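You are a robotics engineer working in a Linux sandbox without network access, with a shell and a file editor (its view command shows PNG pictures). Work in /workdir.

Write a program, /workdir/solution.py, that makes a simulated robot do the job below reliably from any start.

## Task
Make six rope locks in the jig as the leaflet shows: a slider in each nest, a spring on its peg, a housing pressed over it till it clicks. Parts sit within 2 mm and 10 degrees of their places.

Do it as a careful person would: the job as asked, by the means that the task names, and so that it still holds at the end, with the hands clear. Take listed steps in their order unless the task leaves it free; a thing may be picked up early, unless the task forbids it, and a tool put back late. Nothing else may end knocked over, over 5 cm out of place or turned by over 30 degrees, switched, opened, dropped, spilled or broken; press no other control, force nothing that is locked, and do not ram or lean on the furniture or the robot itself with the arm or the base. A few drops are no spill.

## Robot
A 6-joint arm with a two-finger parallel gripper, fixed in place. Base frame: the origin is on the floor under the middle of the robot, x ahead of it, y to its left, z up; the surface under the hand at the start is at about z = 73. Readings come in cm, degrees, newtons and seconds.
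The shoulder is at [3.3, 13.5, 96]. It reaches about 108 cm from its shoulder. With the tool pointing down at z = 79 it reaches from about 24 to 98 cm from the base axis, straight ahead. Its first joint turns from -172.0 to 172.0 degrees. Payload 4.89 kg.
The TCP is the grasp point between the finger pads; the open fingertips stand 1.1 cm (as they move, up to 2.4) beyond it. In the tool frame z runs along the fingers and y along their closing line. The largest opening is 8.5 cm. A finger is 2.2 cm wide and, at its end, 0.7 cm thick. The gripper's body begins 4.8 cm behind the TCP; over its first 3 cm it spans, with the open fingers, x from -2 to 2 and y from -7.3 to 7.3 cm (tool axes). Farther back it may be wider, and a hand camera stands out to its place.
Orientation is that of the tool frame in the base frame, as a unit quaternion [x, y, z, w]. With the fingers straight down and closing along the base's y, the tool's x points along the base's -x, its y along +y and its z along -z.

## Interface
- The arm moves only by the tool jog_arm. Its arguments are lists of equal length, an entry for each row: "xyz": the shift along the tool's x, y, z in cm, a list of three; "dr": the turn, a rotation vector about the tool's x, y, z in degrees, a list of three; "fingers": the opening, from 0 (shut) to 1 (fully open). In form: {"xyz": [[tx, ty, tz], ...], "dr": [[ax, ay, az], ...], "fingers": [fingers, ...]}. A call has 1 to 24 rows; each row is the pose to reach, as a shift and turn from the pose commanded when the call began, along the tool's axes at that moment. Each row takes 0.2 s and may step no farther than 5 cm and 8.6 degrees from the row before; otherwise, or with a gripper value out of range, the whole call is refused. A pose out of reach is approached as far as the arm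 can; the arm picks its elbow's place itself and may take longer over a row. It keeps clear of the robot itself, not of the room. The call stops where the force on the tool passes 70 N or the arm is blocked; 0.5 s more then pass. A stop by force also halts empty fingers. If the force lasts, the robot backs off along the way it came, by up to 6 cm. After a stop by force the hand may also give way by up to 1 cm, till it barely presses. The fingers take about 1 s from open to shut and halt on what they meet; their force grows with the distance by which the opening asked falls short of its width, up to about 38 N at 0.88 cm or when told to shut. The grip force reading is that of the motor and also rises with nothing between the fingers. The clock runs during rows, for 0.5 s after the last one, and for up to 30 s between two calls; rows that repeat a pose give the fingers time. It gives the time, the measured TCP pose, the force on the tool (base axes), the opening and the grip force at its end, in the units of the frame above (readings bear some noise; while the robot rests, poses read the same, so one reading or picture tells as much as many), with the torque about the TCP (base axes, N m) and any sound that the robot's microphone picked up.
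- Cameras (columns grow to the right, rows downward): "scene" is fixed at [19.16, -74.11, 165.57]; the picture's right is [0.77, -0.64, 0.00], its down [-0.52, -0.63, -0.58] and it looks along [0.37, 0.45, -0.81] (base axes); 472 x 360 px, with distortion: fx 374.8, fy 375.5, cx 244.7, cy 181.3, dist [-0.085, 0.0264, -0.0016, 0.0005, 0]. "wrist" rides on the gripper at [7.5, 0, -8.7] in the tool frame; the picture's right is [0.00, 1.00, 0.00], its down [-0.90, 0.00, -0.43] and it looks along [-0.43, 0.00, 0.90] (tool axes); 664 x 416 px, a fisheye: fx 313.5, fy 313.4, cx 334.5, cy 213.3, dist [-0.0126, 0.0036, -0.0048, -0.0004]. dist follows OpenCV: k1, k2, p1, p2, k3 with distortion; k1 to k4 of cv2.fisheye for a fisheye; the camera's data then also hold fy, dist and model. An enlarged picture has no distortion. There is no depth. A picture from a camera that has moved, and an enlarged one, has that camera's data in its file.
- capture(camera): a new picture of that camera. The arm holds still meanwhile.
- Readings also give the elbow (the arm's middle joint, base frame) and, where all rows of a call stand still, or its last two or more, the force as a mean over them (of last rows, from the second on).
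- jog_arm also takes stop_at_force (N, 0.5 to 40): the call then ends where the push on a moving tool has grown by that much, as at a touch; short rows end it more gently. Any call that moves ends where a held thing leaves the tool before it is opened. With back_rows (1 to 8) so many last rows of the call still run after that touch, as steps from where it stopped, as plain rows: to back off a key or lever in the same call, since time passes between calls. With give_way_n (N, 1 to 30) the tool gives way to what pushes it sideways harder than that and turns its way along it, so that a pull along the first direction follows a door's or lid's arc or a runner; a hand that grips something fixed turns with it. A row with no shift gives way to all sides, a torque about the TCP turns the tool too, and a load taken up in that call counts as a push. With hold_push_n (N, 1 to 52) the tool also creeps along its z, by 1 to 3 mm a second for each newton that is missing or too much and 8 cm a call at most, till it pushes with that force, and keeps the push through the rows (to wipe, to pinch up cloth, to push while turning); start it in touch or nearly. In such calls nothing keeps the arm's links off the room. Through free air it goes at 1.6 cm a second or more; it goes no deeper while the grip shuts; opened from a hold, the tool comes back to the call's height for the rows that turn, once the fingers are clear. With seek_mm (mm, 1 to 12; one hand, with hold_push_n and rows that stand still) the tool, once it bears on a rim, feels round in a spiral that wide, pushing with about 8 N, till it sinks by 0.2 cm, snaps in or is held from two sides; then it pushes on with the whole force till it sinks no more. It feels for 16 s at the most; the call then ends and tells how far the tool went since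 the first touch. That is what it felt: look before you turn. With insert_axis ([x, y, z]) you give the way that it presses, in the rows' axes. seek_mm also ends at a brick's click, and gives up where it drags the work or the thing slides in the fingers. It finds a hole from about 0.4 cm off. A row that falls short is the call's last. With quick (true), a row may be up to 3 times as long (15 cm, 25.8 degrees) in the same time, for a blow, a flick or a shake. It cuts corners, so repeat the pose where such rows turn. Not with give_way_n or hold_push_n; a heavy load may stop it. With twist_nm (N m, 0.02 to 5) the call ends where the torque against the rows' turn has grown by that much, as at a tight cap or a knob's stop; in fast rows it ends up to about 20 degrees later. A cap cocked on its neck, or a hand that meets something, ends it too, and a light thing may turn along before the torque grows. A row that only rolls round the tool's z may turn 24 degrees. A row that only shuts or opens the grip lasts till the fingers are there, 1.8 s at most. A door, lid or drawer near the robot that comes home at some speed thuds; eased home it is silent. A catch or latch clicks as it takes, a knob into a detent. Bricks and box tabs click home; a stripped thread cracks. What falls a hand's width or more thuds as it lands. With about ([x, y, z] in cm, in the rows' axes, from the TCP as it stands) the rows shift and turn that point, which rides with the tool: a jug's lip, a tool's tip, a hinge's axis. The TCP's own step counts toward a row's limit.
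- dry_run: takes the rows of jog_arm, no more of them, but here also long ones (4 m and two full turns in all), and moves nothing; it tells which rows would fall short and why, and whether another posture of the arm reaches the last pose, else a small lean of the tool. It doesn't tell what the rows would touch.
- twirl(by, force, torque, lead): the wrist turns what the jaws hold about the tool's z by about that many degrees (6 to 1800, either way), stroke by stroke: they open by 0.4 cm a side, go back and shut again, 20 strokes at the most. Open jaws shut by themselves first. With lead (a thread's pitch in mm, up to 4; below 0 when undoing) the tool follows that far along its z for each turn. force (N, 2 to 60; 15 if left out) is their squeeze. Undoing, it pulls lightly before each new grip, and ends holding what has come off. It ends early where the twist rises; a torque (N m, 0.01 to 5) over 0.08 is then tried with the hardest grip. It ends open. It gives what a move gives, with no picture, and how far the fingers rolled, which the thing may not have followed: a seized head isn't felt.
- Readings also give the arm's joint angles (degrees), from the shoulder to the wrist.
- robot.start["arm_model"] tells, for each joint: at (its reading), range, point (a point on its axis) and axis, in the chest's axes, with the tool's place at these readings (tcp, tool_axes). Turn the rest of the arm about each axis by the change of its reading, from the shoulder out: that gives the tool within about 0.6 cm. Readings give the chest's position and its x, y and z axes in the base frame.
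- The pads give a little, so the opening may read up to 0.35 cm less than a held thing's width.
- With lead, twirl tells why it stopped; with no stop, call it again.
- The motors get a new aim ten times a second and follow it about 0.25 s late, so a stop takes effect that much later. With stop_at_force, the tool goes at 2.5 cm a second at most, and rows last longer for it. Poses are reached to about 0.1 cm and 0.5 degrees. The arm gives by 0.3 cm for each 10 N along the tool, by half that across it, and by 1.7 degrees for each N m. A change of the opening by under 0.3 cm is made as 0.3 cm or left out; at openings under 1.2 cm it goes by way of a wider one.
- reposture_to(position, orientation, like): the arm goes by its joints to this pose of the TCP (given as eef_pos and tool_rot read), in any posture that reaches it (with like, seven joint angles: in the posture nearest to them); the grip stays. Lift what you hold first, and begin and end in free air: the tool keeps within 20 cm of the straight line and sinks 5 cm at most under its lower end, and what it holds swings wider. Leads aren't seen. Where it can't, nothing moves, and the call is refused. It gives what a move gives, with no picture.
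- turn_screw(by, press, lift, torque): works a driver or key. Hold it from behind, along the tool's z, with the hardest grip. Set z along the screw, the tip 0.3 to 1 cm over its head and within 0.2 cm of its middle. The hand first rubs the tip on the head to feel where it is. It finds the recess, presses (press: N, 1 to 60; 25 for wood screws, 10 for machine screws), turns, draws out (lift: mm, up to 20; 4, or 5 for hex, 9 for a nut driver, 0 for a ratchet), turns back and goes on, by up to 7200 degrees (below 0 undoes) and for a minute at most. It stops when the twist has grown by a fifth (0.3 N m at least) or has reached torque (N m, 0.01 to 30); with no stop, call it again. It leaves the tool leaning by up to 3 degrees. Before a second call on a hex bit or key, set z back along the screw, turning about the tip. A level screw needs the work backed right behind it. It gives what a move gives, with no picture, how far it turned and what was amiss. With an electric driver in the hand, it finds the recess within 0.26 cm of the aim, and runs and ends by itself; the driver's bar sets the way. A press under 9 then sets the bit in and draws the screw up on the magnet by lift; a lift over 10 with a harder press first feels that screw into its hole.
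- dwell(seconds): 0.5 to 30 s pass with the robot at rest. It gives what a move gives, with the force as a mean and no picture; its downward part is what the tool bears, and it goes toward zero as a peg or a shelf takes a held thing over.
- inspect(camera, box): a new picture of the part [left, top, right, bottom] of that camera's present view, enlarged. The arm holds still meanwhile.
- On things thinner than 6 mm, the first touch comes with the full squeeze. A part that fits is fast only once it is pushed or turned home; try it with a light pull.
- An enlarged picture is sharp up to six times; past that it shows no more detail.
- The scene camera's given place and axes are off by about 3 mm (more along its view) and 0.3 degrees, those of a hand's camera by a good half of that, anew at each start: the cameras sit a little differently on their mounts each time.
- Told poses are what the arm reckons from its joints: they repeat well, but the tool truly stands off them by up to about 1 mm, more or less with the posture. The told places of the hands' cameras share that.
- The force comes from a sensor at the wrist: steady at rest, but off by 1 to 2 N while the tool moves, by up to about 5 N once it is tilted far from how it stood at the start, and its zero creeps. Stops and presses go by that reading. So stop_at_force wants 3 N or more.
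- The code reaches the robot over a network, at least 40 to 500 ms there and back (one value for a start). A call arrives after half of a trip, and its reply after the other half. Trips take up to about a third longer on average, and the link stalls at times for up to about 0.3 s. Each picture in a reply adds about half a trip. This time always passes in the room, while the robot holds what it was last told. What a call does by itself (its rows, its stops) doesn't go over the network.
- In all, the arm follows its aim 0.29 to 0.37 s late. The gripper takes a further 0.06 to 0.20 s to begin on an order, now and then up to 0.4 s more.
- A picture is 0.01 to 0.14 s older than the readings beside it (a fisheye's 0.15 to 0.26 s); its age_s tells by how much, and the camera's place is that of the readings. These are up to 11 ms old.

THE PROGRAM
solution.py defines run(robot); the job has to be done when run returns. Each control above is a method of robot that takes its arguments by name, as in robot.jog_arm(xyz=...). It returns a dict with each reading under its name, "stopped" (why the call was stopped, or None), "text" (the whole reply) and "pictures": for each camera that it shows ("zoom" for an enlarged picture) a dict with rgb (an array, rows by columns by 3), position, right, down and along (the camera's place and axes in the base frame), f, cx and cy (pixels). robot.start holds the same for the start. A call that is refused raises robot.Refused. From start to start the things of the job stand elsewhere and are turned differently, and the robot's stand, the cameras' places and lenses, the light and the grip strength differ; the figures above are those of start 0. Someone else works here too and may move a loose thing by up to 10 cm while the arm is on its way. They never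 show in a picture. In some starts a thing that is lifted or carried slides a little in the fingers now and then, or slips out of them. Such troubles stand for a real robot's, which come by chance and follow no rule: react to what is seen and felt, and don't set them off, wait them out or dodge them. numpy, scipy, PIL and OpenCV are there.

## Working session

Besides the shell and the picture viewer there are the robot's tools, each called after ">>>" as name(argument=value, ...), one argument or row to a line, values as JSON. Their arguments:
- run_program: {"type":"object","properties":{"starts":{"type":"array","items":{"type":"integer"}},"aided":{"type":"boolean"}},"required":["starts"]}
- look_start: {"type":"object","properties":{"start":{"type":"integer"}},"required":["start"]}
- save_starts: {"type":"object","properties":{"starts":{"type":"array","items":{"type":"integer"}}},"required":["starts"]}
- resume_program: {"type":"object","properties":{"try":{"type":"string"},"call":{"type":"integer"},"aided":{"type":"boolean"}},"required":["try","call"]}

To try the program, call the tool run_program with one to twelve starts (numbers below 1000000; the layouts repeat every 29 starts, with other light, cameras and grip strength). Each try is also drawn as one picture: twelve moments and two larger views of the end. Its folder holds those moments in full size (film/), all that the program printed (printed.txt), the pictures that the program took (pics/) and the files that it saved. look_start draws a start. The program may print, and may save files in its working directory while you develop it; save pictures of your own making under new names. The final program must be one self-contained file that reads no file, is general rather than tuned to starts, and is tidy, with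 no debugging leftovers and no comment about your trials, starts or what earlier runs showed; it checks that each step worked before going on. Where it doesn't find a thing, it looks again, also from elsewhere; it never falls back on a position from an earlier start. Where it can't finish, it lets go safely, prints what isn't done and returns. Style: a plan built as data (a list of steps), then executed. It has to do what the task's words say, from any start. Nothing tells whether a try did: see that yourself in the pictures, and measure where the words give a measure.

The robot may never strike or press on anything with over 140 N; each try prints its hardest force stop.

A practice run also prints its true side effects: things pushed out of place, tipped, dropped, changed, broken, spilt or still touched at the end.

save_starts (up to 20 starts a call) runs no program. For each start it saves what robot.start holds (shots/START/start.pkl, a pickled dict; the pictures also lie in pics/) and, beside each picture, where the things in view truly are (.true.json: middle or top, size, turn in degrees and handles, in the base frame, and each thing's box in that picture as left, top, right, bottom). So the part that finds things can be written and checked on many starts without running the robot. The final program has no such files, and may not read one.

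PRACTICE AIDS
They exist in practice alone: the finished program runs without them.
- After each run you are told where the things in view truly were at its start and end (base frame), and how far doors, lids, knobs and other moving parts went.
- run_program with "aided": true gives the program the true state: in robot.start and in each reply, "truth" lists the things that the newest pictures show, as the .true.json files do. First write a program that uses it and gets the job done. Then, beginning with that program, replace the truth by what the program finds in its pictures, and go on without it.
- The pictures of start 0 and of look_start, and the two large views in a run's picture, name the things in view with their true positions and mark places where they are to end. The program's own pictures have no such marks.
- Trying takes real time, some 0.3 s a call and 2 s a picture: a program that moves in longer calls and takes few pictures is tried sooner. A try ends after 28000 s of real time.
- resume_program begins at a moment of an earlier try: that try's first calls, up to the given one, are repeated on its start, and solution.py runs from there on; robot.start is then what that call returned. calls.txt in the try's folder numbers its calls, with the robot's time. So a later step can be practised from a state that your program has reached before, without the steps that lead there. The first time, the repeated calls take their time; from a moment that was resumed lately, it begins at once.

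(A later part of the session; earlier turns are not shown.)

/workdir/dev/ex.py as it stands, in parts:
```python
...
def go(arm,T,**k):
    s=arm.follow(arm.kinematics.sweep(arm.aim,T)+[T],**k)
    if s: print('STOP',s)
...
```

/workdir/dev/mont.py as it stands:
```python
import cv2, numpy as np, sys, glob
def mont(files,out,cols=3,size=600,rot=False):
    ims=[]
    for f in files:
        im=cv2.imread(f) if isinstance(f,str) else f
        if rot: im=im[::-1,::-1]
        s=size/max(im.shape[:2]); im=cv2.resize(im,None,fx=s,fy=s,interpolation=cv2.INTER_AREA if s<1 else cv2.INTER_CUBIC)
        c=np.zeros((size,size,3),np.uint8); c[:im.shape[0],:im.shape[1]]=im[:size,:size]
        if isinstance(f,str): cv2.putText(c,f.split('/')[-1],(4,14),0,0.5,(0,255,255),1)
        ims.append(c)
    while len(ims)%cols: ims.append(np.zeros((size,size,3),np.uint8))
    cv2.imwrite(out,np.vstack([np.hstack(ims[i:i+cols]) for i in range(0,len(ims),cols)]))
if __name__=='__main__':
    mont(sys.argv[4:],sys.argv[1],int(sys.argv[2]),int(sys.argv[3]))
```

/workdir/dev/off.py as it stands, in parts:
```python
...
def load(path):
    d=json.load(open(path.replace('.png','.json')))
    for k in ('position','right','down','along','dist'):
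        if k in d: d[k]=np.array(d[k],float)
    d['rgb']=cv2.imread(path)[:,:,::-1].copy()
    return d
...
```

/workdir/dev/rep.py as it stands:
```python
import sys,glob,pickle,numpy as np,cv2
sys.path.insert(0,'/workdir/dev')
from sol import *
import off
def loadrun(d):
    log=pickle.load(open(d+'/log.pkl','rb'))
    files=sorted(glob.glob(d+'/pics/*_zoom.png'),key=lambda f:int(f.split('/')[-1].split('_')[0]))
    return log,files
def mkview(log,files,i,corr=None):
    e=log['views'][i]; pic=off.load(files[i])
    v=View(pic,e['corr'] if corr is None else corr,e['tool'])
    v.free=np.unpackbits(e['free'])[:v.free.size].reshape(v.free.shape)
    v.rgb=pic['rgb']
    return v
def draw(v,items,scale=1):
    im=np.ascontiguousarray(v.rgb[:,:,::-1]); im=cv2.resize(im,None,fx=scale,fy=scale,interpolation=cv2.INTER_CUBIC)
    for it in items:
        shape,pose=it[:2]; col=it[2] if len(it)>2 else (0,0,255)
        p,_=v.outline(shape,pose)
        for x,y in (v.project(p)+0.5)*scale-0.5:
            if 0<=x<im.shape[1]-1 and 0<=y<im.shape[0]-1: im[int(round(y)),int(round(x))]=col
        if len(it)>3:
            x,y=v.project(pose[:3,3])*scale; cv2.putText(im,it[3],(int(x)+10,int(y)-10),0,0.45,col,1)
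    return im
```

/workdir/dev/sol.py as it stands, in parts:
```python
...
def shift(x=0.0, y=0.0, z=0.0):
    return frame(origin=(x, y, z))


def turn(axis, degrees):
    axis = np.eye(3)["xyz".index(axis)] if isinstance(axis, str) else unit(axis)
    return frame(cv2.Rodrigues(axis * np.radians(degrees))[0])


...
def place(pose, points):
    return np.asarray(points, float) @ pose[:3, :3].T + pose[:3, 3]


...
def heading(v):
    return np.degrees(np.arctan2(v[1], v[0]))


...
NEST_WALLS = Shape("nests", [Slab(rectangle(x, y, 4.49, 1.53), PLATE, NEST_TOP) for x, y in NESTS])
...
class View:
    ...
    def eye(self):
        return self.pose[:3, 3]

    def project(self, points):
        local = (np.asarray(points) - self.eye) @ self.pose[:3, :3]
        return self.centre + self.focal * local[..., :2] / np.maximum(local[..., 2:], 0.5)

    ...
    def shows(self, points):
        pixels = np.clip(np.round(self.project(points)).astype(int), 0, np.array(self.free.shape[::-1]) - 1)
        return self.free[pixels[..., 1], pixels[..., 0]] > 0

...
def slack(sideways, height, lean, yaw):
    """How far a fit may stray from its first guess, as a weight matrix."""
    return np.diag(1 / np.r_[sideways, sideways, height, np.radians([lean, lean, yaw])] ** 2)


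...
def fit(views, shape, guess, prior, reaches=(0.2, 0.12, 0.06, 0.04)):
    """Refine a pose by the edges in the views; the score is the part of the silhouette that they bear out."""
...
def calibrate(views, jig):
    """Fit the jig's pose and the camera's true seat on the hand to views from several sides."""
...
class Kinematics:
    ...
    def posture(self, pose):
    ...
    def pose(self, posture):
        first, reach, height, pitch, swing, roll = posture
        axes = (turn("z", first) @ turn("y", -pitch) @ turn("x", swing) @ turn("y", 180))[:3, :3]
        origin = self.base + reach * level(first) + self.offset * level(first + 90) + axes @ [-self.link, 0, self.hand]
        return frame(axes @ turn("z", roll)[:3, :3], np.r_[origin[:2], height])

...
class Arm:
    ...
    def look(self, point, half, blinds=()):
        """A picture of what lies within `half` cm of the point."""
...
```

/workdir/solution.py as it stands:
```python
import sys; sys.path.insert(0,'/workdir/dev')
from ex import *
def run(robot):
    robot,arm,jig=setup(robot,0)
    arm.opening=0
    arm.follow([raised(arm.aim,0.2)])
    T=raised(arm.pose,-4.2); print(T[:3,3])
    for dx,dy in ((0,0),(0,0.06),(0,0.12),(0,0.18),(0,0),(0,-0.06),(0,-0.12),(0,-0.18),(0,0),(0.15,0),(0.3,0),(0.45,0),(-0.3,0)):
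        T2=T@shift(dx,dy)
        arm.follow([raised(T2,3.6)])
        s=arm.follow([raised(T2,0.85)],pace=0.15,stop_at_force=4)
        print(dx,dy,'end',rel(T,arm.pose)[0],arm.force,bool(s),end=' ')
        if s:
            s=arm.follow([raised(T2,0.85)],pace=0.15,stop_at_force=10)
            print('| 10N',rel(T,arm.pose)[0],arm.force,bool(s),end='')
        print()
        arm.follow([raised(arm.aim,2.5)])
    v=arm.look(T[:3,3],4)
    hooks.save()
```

>>> resume_program(
  try="015_start0",
  call=140,
)

```text
start 0: the program ran to its end; ended at 314 s after 49 calls; force stops 0; side effects: rl housing4 is still touched; picture: runs/016_start0/film.png
truly, at the start (base frame, cm): rope lock slider middle [65.4, -39.1, 73.3], turned -71.0 degrees; rope lock spring middle [43.0, -34.1, 74.0], turned 56.0 degrees; rope lock slider middle [67.9, -48.6, 74.3], turned -104.0 degrees; rope lock slider middle [55.3, -25.9, 75.3], turned -32.0 degrees; rope lock slider middle [54.4, -32.7, 75.3], turned 2.0 degrees; rope lock slider middle [60.6, -16.9, 75.3], turned -102.0 degrees; rope lock spring middle [70.0, -42.9, 74.0], turned 85.0 degrees; rope lock slider middle [59.8, -45.4, 75.5], turned 61.0 degrees; rope lock spring middle [67.8, -57.6, 74.0], turned -40.0 degrees; rope lock housing middle [58.5, -9.7, 74.8], turned 71.0 degrees; rope lock housing middle [47.1, -13.6, 73.6], turned 71.0 degrees; rope lock housing middle [40.6, -17.8, 73.6], turned -11.0 degrees; rope lock housing middle [68.7, -34.9, 73.6], turned 121.0 degrees; rope lock housing middle [59.7, 9.0, 73.6], turned 39.0 degrees; rope lock housing middle [47.3, -26.2, 73.6], turned -141.0 degrees; housing rack middle [61.3, -5.9, 73.9], turned -89.0 degrees
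truly, at the end (base frame, cm): rope lock slider middle [65.4, -39.1, 73.3], turned -71.0 degrees; rope lock spring middle [60.8, -35.5, 76.4], turned 76.0 degrees; rope lock slider middle [67.9, -48.6, 74.3], turned -104.0 degrees; rope lock slider middle [55.3, -25.9, 75.3], turned -32.0 degrees; rope lock slider middle [60.8, -35.4, 75.3], turned -90.0 degrees; rope lock spring middle [49.2, -60.4, 74.0], turned -168.0 degrees; rope lock slider middle [60.6, -16.9, 75.3], turned -102.0 degrees; rope lock spring middle [70.0, -42.9, 74.0], turned 85.0 degrees; rope lock slider middle [59.8, -45.4, 75.5], turned 61.0 degrees; rope lock housing middle [47.1, -13.6, 73.6], turned 71.0 degrees; rope lock housing middle [40.6, -17.8, 73.6], turned -11.0 degrees; rope lock housing middle [68.7, -34.9, 73.6], turned 121.0 degrees; rope lock housing middle [60.9, -35.8, 80.3], turned 90.0 degrees; rope lock housing middle [47.3, -26.2, 73.6], turned -141.0 degrees; slider rack middle [58.0, -51.5, 73.9], turned -90.0 degrees; rope lock leaflet middle [83.7, -29.5, 86.3], turned -91.0 degrees
[ 60.89 -35.43  78.4 ]
0 0 end [ 0.03  0.04 -3.12] [-0.3  0.3  1.6] True | 10N [-0.02  0.06 -3.12] [-0.6 -0.1  1.3] True
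0 0.06 end [ 0.05  0.14 -3.13] [-0.6  0.   1.3] True | 10N [ 0.03  0.16 -3.13] [-0.6  0.2  1.4] True
0 0.12 end [ 0.    0.09 -2.13] [-0.7  0.   1.1] True | 10N [-0.05  0.08 -2.09] [-0.9 -0.1  1.9] True
0 0.18 end [ 0.01  0.25 -3.11] [-0.6  0.3  1.6] True | 10N [-0.01  0.24 -3.1 ] [-0.5 -0.1  2.9] True
0 0 end [ 0.   -0.04 -2.04] [-0.5 -0.3  1.7] True | 10N [ 0.05 -0.03 -0.82] [-0.4  0.2  0.9] False
0 -0.06 end [ 0.01 -0.02 -0.87] [-0.6 -0.1  1.1] False 
0 -0.12 end [ 0.   -0.16 -0.89] [-0.7  0.1  0.9] False 
0 -0.18 end [ 0.03 -0.14 -0.85] [-0.8  0.1  0.9] False 
0 0 end [-0.04 -0.08 -0.86] [-0.6  0.   0.3] False 
0.15 0 end [ 0.14  0.03 -2.08] [-1.  -0.1  1.4] True | 10N [ 0.14  0.01 -2.06] [-0.4  0.   0.2] True
0.3 0 end [ 0.24 -0.05 -0.87] [-0.6  0.1  1. ] False 
0.45 0 end [ 0.49  0.03 -2.09] [-0.7  0.1  1.3] True | 10N [ 0.49  0.01 -2.02] [-0.8  0.3  0.6] True
-0.3 0 end [-0.36  0.03 -2.06] [-1.   0.   1.7] True | 10N [-0.35  0.04 -2.08] [-0.9  0.4  1.8] True
```

```bash
cd /workdir; python3 - <<'EOF'
s=open('runs/008_start0/solution.py').read()
s=s.replace("slack(1,0.3,0.1,5)","slack(1,0.01,0.1,5)")
s=s.replace("""    for v in views:
        v.pose=v.told@corr; f=fit([v],NEST_WALLS,jig,slack(1,1,0.1,5)); print('   ',round(f.score,2),(f.pose[:3,3]-jig[:3,3]).round(2),round(heading(f.pose[:3,0])-heading(jig[:3,0]),2))
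""","""    print([round(fit([v],NEST_WALLS,jig,slack(.01,.01,0.01,.01),(0.06,)).score,2) for v in views])
""")
s=s.replace("hooks.LOG['notes']['jig']=jig","hooks.LOG['notes']['jig']=jig; hooks.LOG['notes']['corr']=corr")
s=s.replace("enumerate((7,-14))","enumerate((8,-13))").replace("P,36,","P,37,").replace("arm.look(P,13)","arm.look(P,14)")
s=s.replace("    print('t',","""    for uu in (-27,0,27):
        P=place(jig,[uu,-31,1]); T=view_pose(arm,P,37,heading(P-K.base),10)
        if T is None or K.posture(T)[1]<22: continue
        go(T); arm.look(P,14)
    print('t',""")
open('solution.py','w').write(s)
EOF
```

```text
(no output)
```

>>> run_program(
  starts=[0,1,2,3,4,5,6,7,8,9],
  aided=true,
)

```text
start 0: the program ran to its end; ended at 68 s after 38 calls; force stops 0; side effects: none; picture: runs/017_start0/film.png
truly, at the start (base frame, cm): rope lock slider middle [65.4, -39.1, 73.3], turned -71.0 degrees; rope lock spring middle [43.0, -34.1, 74.0], turned 56.0 degrees; rope lock slider middle [67.9, -48.6, 74.3], turned -104.0 degrees; rope lock slider middle [55.3, -25.9, 75.3], turned -32.0 degrees; rope lock slider middle [54.4, -32.7, 75.3], turned 2.0 degrees; rope lock slider middle [60.6, -16.9, 75.3], turned -102.0 degrees; rope lock spring middle [70.0, -42.9, 74.0], turned 85.0 degrees; rope lock slider middle [59.8, -45.4, 75.5], turned 61.0 degrees; rope lock spring middle [67.8, -57.6, 74.0], turned -40.0 degrees; rope lock housing middle [58.5, -9.7, 74.8], turned 71.0 degrees; rope lock housing middle [47.1, -13.6, 73.6], turned 71.0 degrees; rope lock housing middle [40.6, -17.8, 73.6], turned -11.0 degrees; rope lock housing middle [68.7, -34.9, 73.6], turned 121.0 degrees; rope lock housing middle [59.7, 9.0,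 73.6], turned 39.0 degrees; rope lock housing middle [47.3, -26.2, 73.6], turned -141.0 degrees; housing rack middle [61.3, -5.9, 73.9], turned -89.0 degrees
truly, at the end (base frame, cm): rope lock slider middle [65.4, -39.1, 73.3], turned -71.0 degrees; rope lock spring middle [43.0, -34.1, 74.0], turned 56.0 degrees; rope lock slider middle [67.9, -48.6, 74.3], turned -104.0 degrees; rope lock spring middle [43.2, -59.1, 74.0], turned 7.0 degrees; rope lock slider middle [55.3, -25.9, 75.3], turned -32.0 degrees; rope lock slider middle [54.4, -32.7, 75.3], turned 2.0 degrees; rope lock slider middle [60.6, -16.9, 75.3], turned -102.0 degrees; rope lock spring middle [70.0, -42.9, 74.0], turned 85.0 degrees; rope lock slider middle [59.8, -45.4, 75.5], turned 61.0 degrees; rope lock spring middle [67.8, -57.6, 74.0], turned -40.0 degrees; rope lock housing middle [58.5, -9.7, 74.8], turned 71.0 degrees; rope lock housing middle [47.1, -13.6, 73.6], turned 71.0 degrees; rope lock housing middle [40.6, -17.8, 73.6], turned -11.0 degrees; rope lock housing middle [68.7, -34.9, 73.6], turned 121.0 degrees; rope lock housing middle [59.7, 9.0, 73.6], turned 39.0 degrees; rope lock housing middle [47.3, -26.2, 73.6], turned -141.0 degrees
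jig 0.94 0.62 [ 57.93 -29.07  72.94] -89.5 4.507883310317993
cal [ 58.01 -29.02  73.03] -90.01 [ 0.1   0.25 -0.19] [ 0.44 -0.01  0.24]
[np.float64(0.95), np.float64(0.87), np.float64(0.92), np.float64(0.8), np.float64(0.83)]
t 54 22

start 1: the program ran to its end; ended at 65 s after 38 calls; force stops 0; side effects: none; picture: runs/017_start1/film.png
truly, at the start (base frame, cm): rope lock slider middle [63.2, -25.2, 75.3], turned -122.0 degrees; rope lock spring middle [57.2, -66.7, 74.0], turned 71.0 degrees; rope lock slider middle [46.9, -55.8, 74.3], turned 7.0 degrees; rope lock spring middle [77.8, -67.2, 74.0], turned -71.0 degrees; rope lock slider middle [74.8, -33.8, 74.3], turned -58.0 degrees; rope lock spring middle [53.5, -37.0, 74.0], turned -157.0 degrees; rope lock slider middle [60.8, -32.4, 75.3], turned -178.0 degrees; rope lock spring middle [61.6, -68.9, 74.0], turned 174.0 degrees; rope lock slider middle [50.3, -52.3, 74.3], turned -40.0 degrees; rope lock spring middle [61.8, -29.3, 75.0], turned 81.0 degrees; rope lock slider middle [60.4, -56.4, 75.5], turned 94.0 degrees; rope lock spring middle [78.8, -57.5, 74.0], turned -148.0 degrees; rope lock housing middle [48.5, -30.1, 73.6], turned 25.0 degrees; rope lock housing middle [68.3, 2.4, 73.6], turned -92.0 degrees; rope lock housing middle [63.2, 9.9, 73.6], turned -90.0 degrees; rope lock housing middle [72.5, -18.2, 73.6], turned -145.0 degrees
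truly, at the end (base frame, cm): rope lock slider middle [63.2, -25.2, 75.3], turned -122.0 degrees; rope lock slider middle [46.9, -55.8, 74.3], turned 7.0 degrees; rope lock slider middle [74.8, -33.8, 74.3], turned -58.0 degrees; rope lock spring middle [53.5, -37.0, 74.0], turned -157.0 degrees; rope lock slider middle [60.8, -32.4, 75.3], turned -178.0 degrees; rope lock slider middle [50.3, -52.3, 74.3], turned -40.0 degrees; rope lock spring middle [61.8, -29.3, 75.0], turned 81.0 degrees; rope lock slider middle [60.4, -56.4, 75.5], turned 94.0 degrees; rope lock spring middle [78.8, -57.5, 74.0], turned -148.0 degrees; rope lock housing middle [48.5, -30.1, 73.6], turned 25.0 degrees; rope lock housing middle [68.3, 2.4, 73.6], turned -92.0 degrees; rope lock housing middle [63.2, 9.9, 73.6], turned -90.0 degrees; rope lock housing middle [72.5, -18.2, 73.6], turned -145.0 degrees; rope lock housing middle [39.4, -24.1, 73.6], turned 83.0 degrees; rope lock housing middle [76.5, -3.8, 73.6], turned 41.0 degrees; spring rack middle [62.5, -63.8, 73.9], turned -90.0 degrees
jig 0.98 0.58 [ 62.86 -28.84  72.95] -89.7 3.3699846267700195
cal [ 63.01 -28.91  72.91] -89.76 [-0.    0.04 -0.25] [ 0.1  -0.   -0.01]
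[np.float64(0.96), np.float64(0.98), np.float64(0.95), np.float64(0.97), np.float64(0.93)]
t 53 16

start 2: the program ran to its end; ended at 63 s after 38 calls; force stops 0; side effects: none; picture: runs/017_start2/film.png
truly, at the start (base frame, cm): rope lock slider middle [60.1, -22.8, 73.3], turned -14.0 degrees; rope lock slider middle [54.9, -59.1, 74.3], turned 60.0 degrees; rope lock slider middle [60.3, -26.5, 74.3], turned 1.0 degrees; rope lock slider middle [54.6, -72.1, 74.3], turned 15.0 degrees; rope lock slider middle [68.1, -42.6, 73.6], turned 3.0 degrees; rope lock slider middle [50.8, -61.3, 74.3], turned 95.0 degrees; rope lock housing middle [59.8, 9.3, 73.6], turned 135.0 degrees; rope lock housing middle [54.9, -20.9, 73.6], turned 104.0 degrees; rope lock housing middle [67.5, -22.5, 74.6], turned 88.0 degrees; rope lock housing middle [54.4, -14.2, 73.6], turned 139.0 degrees; rope lock housing middle [55.7, -29.7, 73.6], turned -95.0 degrees; rope lock housing middle [73.3, 8.1, 73.6], turned 110.0 degrees; slider rack middle [66.9, -50.6, 73.9], turned -85.0 degrees; housing rack middle [68.0, -6.5, 73.9], turned -90.0 degrees; rope lock leaflet middle [90.9, -30.3, 86.3], turned -85.0 degrees
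truly, at the end (base frame, cm): rope lock slider middle [60.1, -22.8, 73.3], turned -14.0 degrees; rope lock slider middle [54.9, -59.1, 74.3], turned 60.0 degrees; rope lock slider middle [60.3, -26.5, 74.3], turned 1.0 degrees; rope lock spring middle [50.4, -46.5, 74.0], turned 150.0 degrees; rope lock slider middle [54.6, -72.1, 74.3], turned 15.0 degrees; rope lock slider middle [68.1, -42.6, 73.6], turned 3.0 degrees; rope lock spring middle [74.1, -37.7, 74.0], turned 45.0 degrees; rope lock slider middle [50.8, -61.3, 74.3], turned 95.0 degrees; rope lock housing middle [54.9, -20.9, 73.6], turned 104.0 degrees; rope lock housing middle [67.5, -22.5, 74.6], turned 88.0 degrees; rope lock housing middle [54.4, -14.2, 73.6], turned 139.0 degrees; rope lock housing middle [55.7, -29.7, 73.6], turned -95.0 degrees; slider rack middle [66.9, -50.6, 73.9], turned -85.0 degrees; spring rack middle [68.0, -64.0, 73.9], turned -90.0 degrees
jig 0.97 0.68 [ 68.09 -29.2   72.98] -89.8 3.161180257797241
cal [ 67.96 -29.08  72.99] -90.15 [ 0.05 -0.08 -0.04] [ 0.2  -0.05  0.15]
[np.float64(0.98), np.float64(0.97), np.float64(0.96), np.float64(0.94), np.float64(0.98)]
t 53 24

start 3: the program ran to its end; ended at 67 s after 38 calls; force stops 0; side effects: none; picture: runs/017_start3/film.png
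truly, at the start (base frame, cm): rope lock slider middle [109.1, 1.8, 74.3], turned 110.0 degrees; rope lock slider middle [66.1, 14.9, 74.3], turned -135.0 degrees; rope lock slider middle [72.9, 40.6, 74.3], turned 103.0 degrees; rope lock slider middle [68.9, 6.6, 74.3], turned -119.0 degrees; rope lock slider middle [109.9, 6.8, 74.3], turned -98.0 degrees; rope lock slider middle [90.4, 2.6, 75.5], turned 152.0 degrees; rope lock spring middle [74.5, 21.6, 75.0], turned -80.0 degrees; rope lock housing middle [44.2, 18.9, 73.6], turned 97.0 degrees; rope lock housing middle [70.0, 12.8, 73.6], turned -47.0 degrees; rope lock housing middle [82.7, 31.2, 73.6], turned 100.0 degrees; rope lock housing middle [41.4, 37.5, 73.6], turned -67.0 degrees; rope lock housing middle [78.7, 26.7, 74.3], turned 101.0 degrees; rope lock housing middle [63.8, 32.5, 74.6], turned -38.0 degrees
truly, at the end (base frame, cm): rope lock slider middle [109.1, 1.8, 74.3], turned 110.0 degrees; rope lock slider middle [66.1, 14.9, 74.3], turned -135.0 degrees; rope lock spring middle [80.2, 22.4, 75.0], turned 90.0 degrees; rope lock slider middle [72.9, 40.6, 74.3], turned 103.0 degrees; rope lock spring middle [78.8, -6.3, 74.0], turned 13.0 degrees; rope lock slider middle [68.9, 6.6, 74.3], turned -119.0 degrees; rope lock spring middle [75.0, 7.3, 74.0], turned -51.0 degrees; rope lock slider middle [109.9, 6.8, 74.3], turned -98.0 degrees; rope lock spring middle [75.4, 18.4, 75.0], turned 176.0 degrees; rope lock slider middle [90.4, 2.6, 75.5], turned 152.0 degrees; rope lock spring middle [74.5, 21.6, 75.0], turned -80.0 degrees; rope lock housing middle [44.2, 18.9, 73.6], turned 97.0 degrees; rope lock housing middle [70.0, 12.8, 73.6], turned -47.0 degrees; rope lock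 housing middle [82.7, 31.2, 73.6], turned 100.0 degrees; rope lock housing middle [41.4, 37.5, 73.6], turned -67.0 degrees; rope lock housing middle [78.7, 26.7, 74.3], turned 101.0 degrees
jig 0.95 0.55 [72.17 23.75 72.96] -44.7 3.994335412979126
cal [72.15 24.07 73.03] -45.08 [0.29 0.08 0.12] [0.16 0.03 0.25]
[np.float64(0.96), np.float64(0.93), np.float64(0.94), np.float64(0.85), np.float64(0.84)]
t 54 24

start 4: the program ran to its end; ended at 72 s after 38 calls; force stops 0; side effects: none; picture: runs/017_start4/film.png
truly, at the start (base frame, cm): rope lock slider middle [47.1, -50.7, 74.3], turned -96.0 degrees; rope lock spring middle [73.6, -63.5, 74.0], turned 108.0 degrees; rope lock slider middle [46.1, -61.9, 74.3], turned 40.0 degrees; rope lock spring middle [47.2, -73.2, 74.0], turned 65.0 degrees; rope lock slider middle [66.6, -47.5, 74.3], turned 83.0 degrees; rope lock spring middle [66.6, -65.5, 74.0], turned 156.0 degrees; rope lock slider middle [67.4, -39.3, 74.3], turned 160.0 degrees; rope lock spring middle [43.9, -55.0, 74.0], turned -78.0 degrees; rope lock slider middle [59.1, -43.8, 75.3], turned -20.0 degrees; rope lock spring middle [71.6, -63.8, 74.0], turned 31.0 degrees; rope lock slider middle [75.3, -57.0, 74.3], turned 178.0 degrees; rope lock spring middle [42.0, -73.9, 74.0], turned 43.0 degrees; rope lock housing middle [58.3, -31.1, 74.6], turned -133.0 degrees; rope lock housing middle [45.7, -28.3, 73.6], turned 149.0 degrees; rope lock housing middle [38.8, -19.9, 73.6], turned -144.0 degrees; rope lock housing middle [58.1, -37.5, 74.6], turned -127.0 degrees
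truly, at the end (base frame, cm): rope lock slider middle [47.1, -50.7, 74.3], turned -96.0 degrees; rope lock spring middle [73.6, -63.5, 74.0], turned 108.0 degrees; rope lock slider middle [46.1, -61.9, 74.3], turned 40.0 degrees; rope lock slider middle [66.6, -47.5, 74.3], turned 83.0 degrees; rope lock spring middle [66.6, -65.5, 74.0], turned 156.0 degrees; rope lock slider middle [67.4, -39.3, 74.3], turned 160.0 degrees; rope lock spring middle [43.9, -55.0, 74.0], turned -78.0 degrees; rope lock slider middle [59.1, -43.8, 75.3], turned -20.0 degrees; rope lock spring middle [71.6, -63.8, 74.0], turned 31.0 degrees; rope lock slider middle [75.3, -57.0, 74.3], turned 178.0 degrees; rope lock housing middle [58.3, -31.1, 74.6], turned -133.0 degrees; rope lock housing middle [45.7, -28.3, 73.6], turned 149.0 degrees; rope lock housing middle [38.8, -19.9, 73.6], turned -144.0 degrees; rope lock housing middle [58.1, -37.5, 74.6], turned -127.0 degrees; rope lock housing middle [70.4, 1.8, 73.6], turned -15.0 degrees; rope lock housing middle [69.9, -31.5, 73.6], turned 6.0 degrees
jig 0.96 0.58 [ 57.65 -33.94  72.95] -89.8 4.310764312744141
cal [ 57.99 -33.99  72.98] -90.22 [0.08 0.26 0.09] [0.17 0.02 0.19]
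[np.float64(0.96), np.float64(0.89), np.float64(0.96), np.float64(0.92), np.float64(0.83)]
t 57 16

start 5: the program ran to its end; ended at 70 s after 38 calls; force stops 0; side effects: none; picture: runs/017_start5/film.png
truly, at the start (base frame, cm): rope lock slider middle [51.8, -25.0, 74.3], turned 113.0 degrees; rope lock spring middle [55.2, -60.6, 74.0], turned 91.0 degrees; rope lock slider middle [70.5, -35.0, 73.3], turned -116.0 degrees; rope lock slider middle [79.2, -69.6, 74.3], turned 98.0 degrees; rope lock slider middle [46.3, -28.4, 74.3], turned -13.0 degrees; rope lock slider middle [75.3, -41.1, 74.3], turned 160.0 degrees; rope lock spring middle [50.5, -67.9, 74.0], turned 42.0 degrees; rope lock slider middle [78.1, -53.5, 74.3], turned -35.0 degrees; rope lock housing middle [44.7, -21.3, 73.6], turned -80.0 degrees; rope lock housing middle [43.7, -0.5, 73.6], turned -136.0 degrees; rope lock housing middle [59.8, 4.5, 73.6], turned 25.0 degrees; rope lock housing middle [75.9, -33.5, 73.6], turned 47.0 degrees; rope lock housing middle [62.4, -20.2, 74.6], turned -83.0 degrees; rope lock housing middle [45.1, -11.6, 73.6], turned -8.0 degrees; housing rack middle [63.0, -6.5, 73.9], turned -90.0 degrees; slider rack middle [63.0, -51.5, 73.9], turned -90.0 degrees
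truly, at the end (base frame, cm): rope lock slider middle [51.8, -25.0, 74.3], turned 113.0 degrees; rope lock spring middle [55.2, -60.6, 74.0], turned 91.0 degrees; rope lock slider middle [70.5, -35.0, 73.3], turned -116.0 degrees; rope lock spring middle [74.4, -49.3, 74.0], turned 88.0 degrees; rope lock slider middle [79.2, -69.6, 74.3], turned 98.0 degrees; rope lock slider middle [46.3, -28.4, 74.3], turned -13.0 degrees; rope lock slider middle [75.3, -41.1, 74.3], turned 160.0 degrees; rope lock slider middle [78.1, -53.5, 74.3], turned -35.0 degrees; rope lock spring middle [61.3, -33.8, 75.0], turned -22.0 degrees; rope lock housing middle [44.7, -21.3, 73.6], turned -80.0 degrees; rope lock housing middle [43.7, -0.5, 73.6], turned -136.0 degrees; rope lock housing middle [59.8, 4.5, 73.6], turned 25.0 degrees; rope lock housing middle [75.9, -33.5, 73.6], turned 47.0 degrees; rope lock housing middle [62.4, -20.2, 74.6], turned -83.0 degrees; rope lock housing middle [45.1, -11.6, 73.6], turned -8.0 degrees; slider rack middle [63.0, -51.5, 73.9], turned -90.0 degrees
jig 0.95 0.61 [ 62.87 -28.94  72.94] -90.0 3.28497576713562
cal [ 62.95 -28.92  72.96] -90.01 [ 0.05  0.09 -0.23] [ 0.09 -0.08 -0.03]
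[np.float64(0.97), np.float64(0.97), np.float64(0.96), np.float64(0.97), np.float64(0.98)]
t 55 23

start 6: the program ran to its end; ended at 63 s after 38 calls; force stops 0; side effects: none; picture: runs/017_start6/film.png
truly, at the start (base frame, cm): rope lock slider middle [78.4, -40.4, 74.3], turned -159.0 degrees; rope lock spring middle [56.0, -43.2, 74.0], turned -176.0 degrees; rope lock slider middle [76.4, -45.4, 74.3], turned 175.0 degrees; rope lock spring middle [80.3, -61.9, 74.0], turned -123.0 degrees; rope lock slider middle [80.5, -32.3, 74.3], turned -106.0 degrees; rope lock spring middle [64.3, -69.3, 74.0], turned -125.0 degrees; rope lock slider middle [69.0, -29.4, 75.3], turned 75.0 degrees; rope lock slider middle [53.8, -60.5, 74.3], turned 124.0 degrees; rope lock slider middle [69.0, -73.2, 74.3], turned 88.0 degrees; rope lock housing middle [49.6, -32.1, 73.6], turned -47.0 degrees; rope lock housing middle [53.5, -39.8, 73.6], turned 5.0 degrees; rope lock housing middle [72.1, 6.9, 73.6], turned 80.0 degrees; rope lock housing middle [80.9, -20.5, 73.6], turned 112.0 degrees; rope lock housing middle [59.2, -19.8, 73.6], turned 59.0 degrees; rope lock housing middle [52.0, -5.3, 73.6], turned 107.0 degrees; housing rack middle [68.0, -6.5, 73.9], turned -90.0 degrees
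truly, at the end (base frame, cm): rope lock slider middle [78.4, -40.4, 74.3], turned -159.0 degrees; rope lock spring middle [56.0, -43.2, 74.0], turned -176.0 degrees; rope lock slider middle [76.4, -45.4, 74.3], turned 175.0 degrees; rope lock slider middle [80.5, -32.3, 74.3], turned -106.0 degrees; rope lock slider middle [69.0, -29.4, 75.3], turned 75.0 degrees; rope lock spring middle [82.6, -46.5, 74.0], turned 2.0 degrees; rope lock slider middle [53.8, -60.5, 74.3], turned 124.0 degrees; rope lock spring middle [82.1, -54.0, 74.0], turned -157.0 degrees; rope lock slider middle [69.0, -73.2, 74.3], turned 88.0 degrees; rope lock spring middle [82.7, -38.8, 74.0], turned 24.0 degrees; rope lock housing middle [49.6, -32.1, 73.6], turned -47.0 degrees; rope lock housing middle [53.5, -39.8, 73.6], turned 5.0 degrees; rope lock housing middle [72.1, 6.9, 73.6], turned 80.0 degrees; rope lock housing middle [80.9, -20.5, 73.6], turned 112.0 degrees; rope lock housing middle [59.2, -19.8, 73.6], turned 59.0 degrees; rope lock housing middle [52.0, -5.3, 73.6], turned 107.0 degrees
jig 0.96 0.54 [ 67.78 -29.28  72.95] -90.1 4.3192973136901855
cal [ 68.01 -29.09  73.1 ] -89.92 [ 0.07 -0.03 -0.22] [-0.12  0.06 -0.06]
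[np.float64(0.96), np.float64(0.95), np.float64(0.99), np.float64(0.97), np.float64(0.92)]
t 49 21

start 7: the program ran to its end; ended at 71 s after 38 calls; force stops 0; side effects: none; picture: runs/017_start7/film.png
truly, at the start (base frame, cm): rope lock slider middle [74.9, -11.2, 74.3], turned -7.0 degrees; rope lock slider middle [80.8, 7.5, 75.3], turned -43.0 degrees; rope lock slider middle [73.8, 1.4, 74.3], turned 65.0 degrees; rope lock slider middle [64.9, 3.4, 74.3], turned 99.0 degrees; rope lock slider middle [110.4, -12.5, 74.3], turned -151.0 degrees; rope lock slider middle [100.0, -23.9, 74.3], turned 55.0 degrees; rope lock housing middle [51.2, 17.2, 73.6], turned 129.0 degrees; rope lock housing middle [69.9, 46.6, 73.6], turned 76.0 degrees; rope lock housing middle [76.3, 27.4, 73.6], turned -128.0 degrees; rope lock housing middle [59.2, 44.9, 73.6], turned -38.0 degrees; rope lock housing middle [72.0, 35.1, 73.6], turned -124.0 degrees; rope lock housing middle [85.8, 14.1, 73.6], turned -14.0 degrees; housing rack middle [59.8, 29.3, 73.9], turned -45.0 degrees
truly, at the end (base frame, cm): rope lock slider middle [74.9, -11.2, 74.3], turned -7.0 degrees; rope lock slider middle [80.8, 7.5, 75.3], turned -43.0 degrees; rope lock slider middle [73.8, 1.4, 74.3], turned 65.0 degrees; rope lock spring middle [71.2, 17.0, 75.0], turned 54.0 degrees; rope lock slider middle [64.9, 3.4, 74.3], turned 99.0 degrees; rope lock slider middle [110.4, -12.5, 74.3], turned -151.0 degrees; rope lock spring middle [103.8, -3.5, 74.0], turned -142.0 degrees; rope lock slider middle [100.0, -23.9, 74.3], turned 55.0 degrees; rope lock spring middle [82.4, -9.1, 74.0], turned 16.0 degrees; rope lock housing middle [51.2, 17.2, 73.6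], turned 129.0 degrees; rope lock housing middle [69.9, 46.6, 73.6], turned 76.0 degrees; rope lock housing middle [76.3, 27.4, 73.6], turned -128.0 degrees; rope lock housing middle [59.2, 44.9, 73.6], turned -38.0 degrees; rope lock housing middle [72.0, 35.1, 73.6], turned -124.0 degrees; rope lock housing middle [85.8, 14.1, 73.6], turned -14.0 degrees; spring rack middle [99.8, -12.4, 73.9], turned -44.0 degrees
jig 0.95 0.57 [75.57 13.09 72.95] -44.9 3.6151435375213623
cal [75.64 13.39 73.  ] -44.88 [ 0.08  0.01 -0.06] [-0.08  0.15  0.05]
[np.float64(0.98), np.float64(0.98), np.float64(0.99), np.float64(0.97), np.float64(0.97)]
t 54 26

start 8: the program ran to its end; ended at 69 s after 38 calls; force stops 0; side effects: none; picture: runs/017_start8/film.png
truly, at the start (base frame, cm): rope lock slider middle [66.2, -39.4, 75.3], turned 31.0 degrees; rope lock spring middle [65.6, -70.0, 74.0], turned 61.0 degrees; rope lock slider middle [54.4, -50.5, 74.3], turned -15.0 degrees; rope lock slider middle [59.9, -55.6, 75.5], turned 73.0 degrees; rope lock slider middle [78.3, -41.6, 74.3], turned 106.0 degrees; rope lock spring middle [62.3, -72.8, 74.0], turned -97.0 degrees; rope lock slider middle [82.7, -48.4, 74.3], turned 92.0 degrees; rope lock slider middle [73.3, -25.5, 75.3], turned 135.0 degrees; rope lock housing middle [58.7, -7.0, 74.4], turned -91.0 degrees; rope lock housing middle [48.7, -12.1, 73.6], turned 54.0 degrees; rope lock housing middle [67.6, -27.1, 74.6], turned -101.0 degrees; rope lock housing middle [78.3, -30.4, 73.6], turned 54.0 degrees; rope lock housing middle [56.1, -28.9, 73.6], turned -89.0 degrees; rope lock housing middle [75.9, 3.2, 73.6], turned 21.0 degrees; slider rack middle [68.0, -51.5, 73.9],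 turned -90.0 degrees; housing rack middle [67.6, -7.2, 73.9], turned -92.0 degrees
truly, at the end (base frame, cm): rope lock slider middle [66.2, -39.4, 75.3], turned 31.0 degrees; rope lock slider middle [54.4, -50.5, 74.3], turned -15.0 degrees; rope lock spring middle [72.1, -37.1, 75.0], turned 74.0 degrees; rope lock slider middle [59.9, -55.6, 75.5], turned 73.0 degrees; rope lock spring middle [58.2, -47.4, 74.0], turned 10.0 degrees; rope lock slider middle [78.3, -41.6, 74.3], turned 106.0 degrees; rope lock slider middle [82.7, -48.4, 74.3], turned 92.0 degrees; rope lock spring middle [79.9, -60.2, 74.0], turned -180.0 degrees; rope lock slider middle [73.3, -25.5, 75.3], turned 135.0 degrees; rope lock spring middle [79.8, -45.7, 74.0], turned 43.0 degrees; rope lock housing middle [58.7, -7.0, 74.4], turned -91.0 degrees; rope lock housing middle [48.7, -12.1, 73.6], turned 54.0 degrees; rope lock housing middle [67.6, -27.1, 74.6], turned -101.0 degrees; rope lock housing middle [78.3, -30.4, 73.6], turned 54.0 degrees; rope lock housing middle [56.1, -28.9, 73.6], turned -89.0 degrees; rope lock housing middle [75.9, 3.2, 73.6], turned 21.0 degrees
jig 0.96 0.64 [ 67.66 -29.32  72.96] -90.1 3.575127363204956
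cal [ 68.02 -29.02  73.03] -90.25 [0.22 0.15 0.01] [0.05 0.11 0.09]
[np.float64(0.98), np.float64(0.97), np.float64(0.98), np.float64(0.96), np.float64(0.96)]
t 53 23

start 9: the program ran to its end; ended at 73 s after 38 calls; force stops 0; side effects: none; picture: runs/017_start9/film.png
truly, at the start (base frame, cm): rope lock slider middle [55.2, -34.4, 74.3], turned 100.0 degrees; rope lock slider middle [68.6, -32.0, 75.3], turned -141.0 degrees; rope lock slider middle [50.2, -68.1, 74.3], turned -94.0 degrees; rope lock slider middle [51.1, -46.6, 74.3], turned 73.0 degrees; rope lock slider middle [54.1, -26.0, 74.3], turned -41.0 degrees; rope lock slider middle [50.3, -37.6, 74.3], turned -154.0 degrees; rope lock housing middle [42.6, -21.3, 73.6], turned -71.0 degrees; rope lock housing middle [72.9, -17.5, 73.6], turned 133.0 degrees; rope lock housing middle [61.0, 7.5, 73.6], turned -69.0 degrees; rope lock housing middle [74.3, -10.3, 73.6], turned -112.0 degrees; rope lock housing middle [73.6, -24.5, 73.6], turned -113.0 degrees; rope lock housing middle [46.2, -30.9, 73.6], turned -109.0 degrees
truly, at the end (base frame, cm): rope lock slider middle [55.2, -34.4, 74.3], turned 100.0 degrees; rope lock spring middle [47.8, -60.5, 74.0], turned -142.0 degrees; rope lock slider middle [68.6, -32.0, 75.3], turned -141.0 degrees; rope lock slider middle [50.2, -68.1, 74.3], turned -94.0 degrees; rope lock slider middle [51.1, -46.6, 74.3], turned 73.0 degrees; rope lock spring middle [63.3, -26.9, 75.0], turned -102.0 degrees; rope lock slider middle [54.1, -26.0, 74.3], turned -41.0 degrees; rope lock spring middle [59.0, -60.0, 74.0], turned 18.0 degrees; rope lock slider middle [50.3, -37.6, 74.3], turned -154.0 degrees; rope lock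 housing middle [42.6, -21.3, 73.6], turned -71.0 degrees; rope lock housing middle [72.9, -17.5, 73.6], turned 133.0 degrees; rope lock housing middle [74.3, -10.3, 73.6], turned -112.0 degrees; rope lock housing middle [73.6, -24.5, 73.6], turned -113.0 degrees; rope lock housing middle [46.2, -30.9, 73.6], turned -109.0 degrees; slider rack middle [63.0, -51.5, 73.9], turned -90.0 degrees; spring rack middle [63.0, -64.0, 73.9], turned -90.0 degrees
jig 0.97 0.59 [ 62.82 -29.07  72.94] -89.6 4.45382285118103
cal [ 63.06 -28.94  73.03] -90.12 [ 0.19  0.15 -0.12] [ 0.27 -0.05  0.25]
[np.float64(0.97), np.float64(0.91), np.float64(0.98), np.float64(0.88), np.float64(0.84)]
t 57 27
```

```bash
cd /workdir; cat > /tmp/t1.py <<'EOF'
import sys; sys.path.insert(0,'/workdir/dev')
from rep import *
np.set_printoptions(precision=2,suppress=True,linewidth=200)
for s in (0,4,9):
    log,files=loadrun(f'/workdir/runs/017_start{s}')
    jig=log['notes']['jig'].copy(); print('lean',np.degrees(jig[2,:2]))
    views=[mkview(log,files,i,np.eye(4)) for i in range(1,6)]
    for rep in range(2):
        jig,corr=calibrate(views,jig)
        print('cal',jig[:3,3].round(2),heading(jig[:3,0]).round(2),corr[:3,3].round(2),Rotation.from_matrix(corr[:3,:3]).as_rotvec(degrees=True).round(2),np.degrees(jig[2,:2]))
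        for v in views:
            f=fit([v],NEST_WALLS,jig,slack(1,0.5,0.1,2),(0.1,0.06,0.04))
            print('  ',s,round(f.score,2),(f.pose-jig)[:3,3].round(2),round(heading(f.pose[:3,0])-heading(jig[:3,0]),2))
        jig=shift(*jig[:3,3])@turn('z',heading(jig[:3,0]))
EOF
python3 /tmp/t1.py
```

```text
lean [-0.72 -0.59]
cal [ 58.01 -29.02  73.03] -89.99 [ 0.1   0.23 -0.2 ] [ 0.39 -0.01  0.21] [-0.62 -0.56]
   0 0.96 [0.   0.   0.01] 0.0
   0 0.92 [ 0.   -0.02 -0.01] -0.01
   0 0.94 [ 0.    0.01 -0.05] -0.04
   0 0.94 [-0.01  0.01 -0.06] -0.13
   0 0.95 [-0.01  0.    0.02] 0.05
cal [ 58.02 -29.03  73.03] -89.87 [ 0.09  0.06 -0.26] [-0.02  0.06  0.05] [0.   0.01]
   0 0.96 [0.   0.   0.01] 0.01
   0 0.96 [ 0.   -0.02 -0.01] -0.03
   0 0.95 [ 0.    0.01 -0.02] 0.02
   0 0.97 [-0.01  0.   -0.01] 0.01
   0 0.95 [-0.01 -0.    0.01] -0.0
lean [-0.64  0.06]
cal [ 57.99 -33.99  72.98] -90.2 [0.08 0.24 0.09] [0.12 0.02 0.16] [-0.55  0.06]
   4 0.97 [-0.    0.    0.01] -0.01
   4 0.94 [ 0.   -0.01 -0.  ] 0.03
   4 0.97 [-0.    0.   -0.01] -0.05
   4 0.98 [-0.   -0.01 -0.  ] -0.08
   4 0.93 [ 0.02  0.02 -0.03] 0.04
cal [ 57.99 -33.99  72.97] -90.03 [0.08 0.13 0.06] [-0.12  0.08 -0.04] [-0.01  0.  ]
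   4 0.97 [-0.  0.  0.] -0.0
   4 0.96 [ 0.   -0.01 -0.  ] 0.01
   4 0.98 [-0.01 -0.   -0.02] -0.0
   4 0.98 [-0.   -0.01 -0.01] 0.01
   4 0.93 [ 0.02  0.02 -0.03] -0.03
lean [-0.6   0.07]
cal [ 63.06 -28.94  73.03] -90.1 [ 0.19  0.13 -0.13] [ 0.23 -0.06  0.22] [-0.5   0.06]
   9 0.98 [-0.01  0.    0.02] -0.01
   9 0.95 [ 0.01  0.01 -0.02] 0.02
   9 0.99 [ 0.   -0.01  0.01] -0.04
   9 0.97 [ 0.   -0.02  0.02] -0.08
   9 0.97 [ 0.02 -0.   -0.03] 0.08
cal [ 63.06 -28.94  73.03] -89.91 [ 0.21  0.04 -0.15] [ 0.01 -0.03 -0.01] [ 0.   -0.01]
   9 0.99 [-0.01  0.    0.01] -0.01
   9 0.98 [ 0.01  0.02 -0.02] 0.0
   9 0.99 [ 0.   -0.01  0.  ] -0.0
   9 0.98 [ 0.   -0.01  0.01] 0.0
   9 0.98 [ 0.02 -0.   -0.02] -0.02
```

```bash
cd /workdir; cat >> dev/rep.py <<'EOF'
def survey(s,run='017'):
    """calibrated views of a data run"""
    log,files=loadrun(f'/workdir/runs/{run}_start{s}')
    fn=f'/workdir/dev/cal{run}_{s}.pkl'
    import os
    if not os.path.exists(fn):
        jig=log['notes']['jig']; jig=shift(*jig[:3,3])@turn('z',heading(jig[:3,0]))
        pickle.dump(calibrate([mkview(log,files,i,np.eye(4)) for i in range(1,6)],jig),open(fn,'wb'))
    jig,corr=pickle.load(open(fn,'rb'))
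    return log,jig,[mkview(log,files,i,corr) for i in range(len(files))]
EOF
cat > /tmp/t7.py <<'EOF'
import sys; sys.path.insert(0,'/workdir/dev')
from rep import *
from mont import mont
ims=[];ims2=[]
for s in range(10):
    log,jig,V=survey(s)
    for k,t in log['truth'].items():
        if 'lock spring' in k[0]:
            c=np.array(t['centre'])
            for v in V[6:]:
                x,y=v.project(c).astype(int)
                if 40<x<620 and 40<y<620 and v.shows(c) and (c[2]>74.5 or np.random.rand()<0.12):
                    crop=v.rgb[y-40:y+40,x-40:x+40,::-1].copy()
                    g=np.log(cv2.GaussianBlur(v.rgb.astype(np.float32).mean(2),(0,0),0.8)+20); e=np.hypot(cv2.Sobel(g,-1,1,0),cv2.Sobel(g,-1,0,1))/8
                    E=np.clip(e[y-40:y+40,x-40:x+40]/0.06*255,0,255).astype(np.uint8)
                    ims+=[crop,cv2.cvtColor(E,cv2.COLOR_GRAY2BGR)]
print(len(ims))
mont(ims[:72],'/tmp/m.png',12,160)
EOF
python3 /tmp/t7.py
```

```text
52
```

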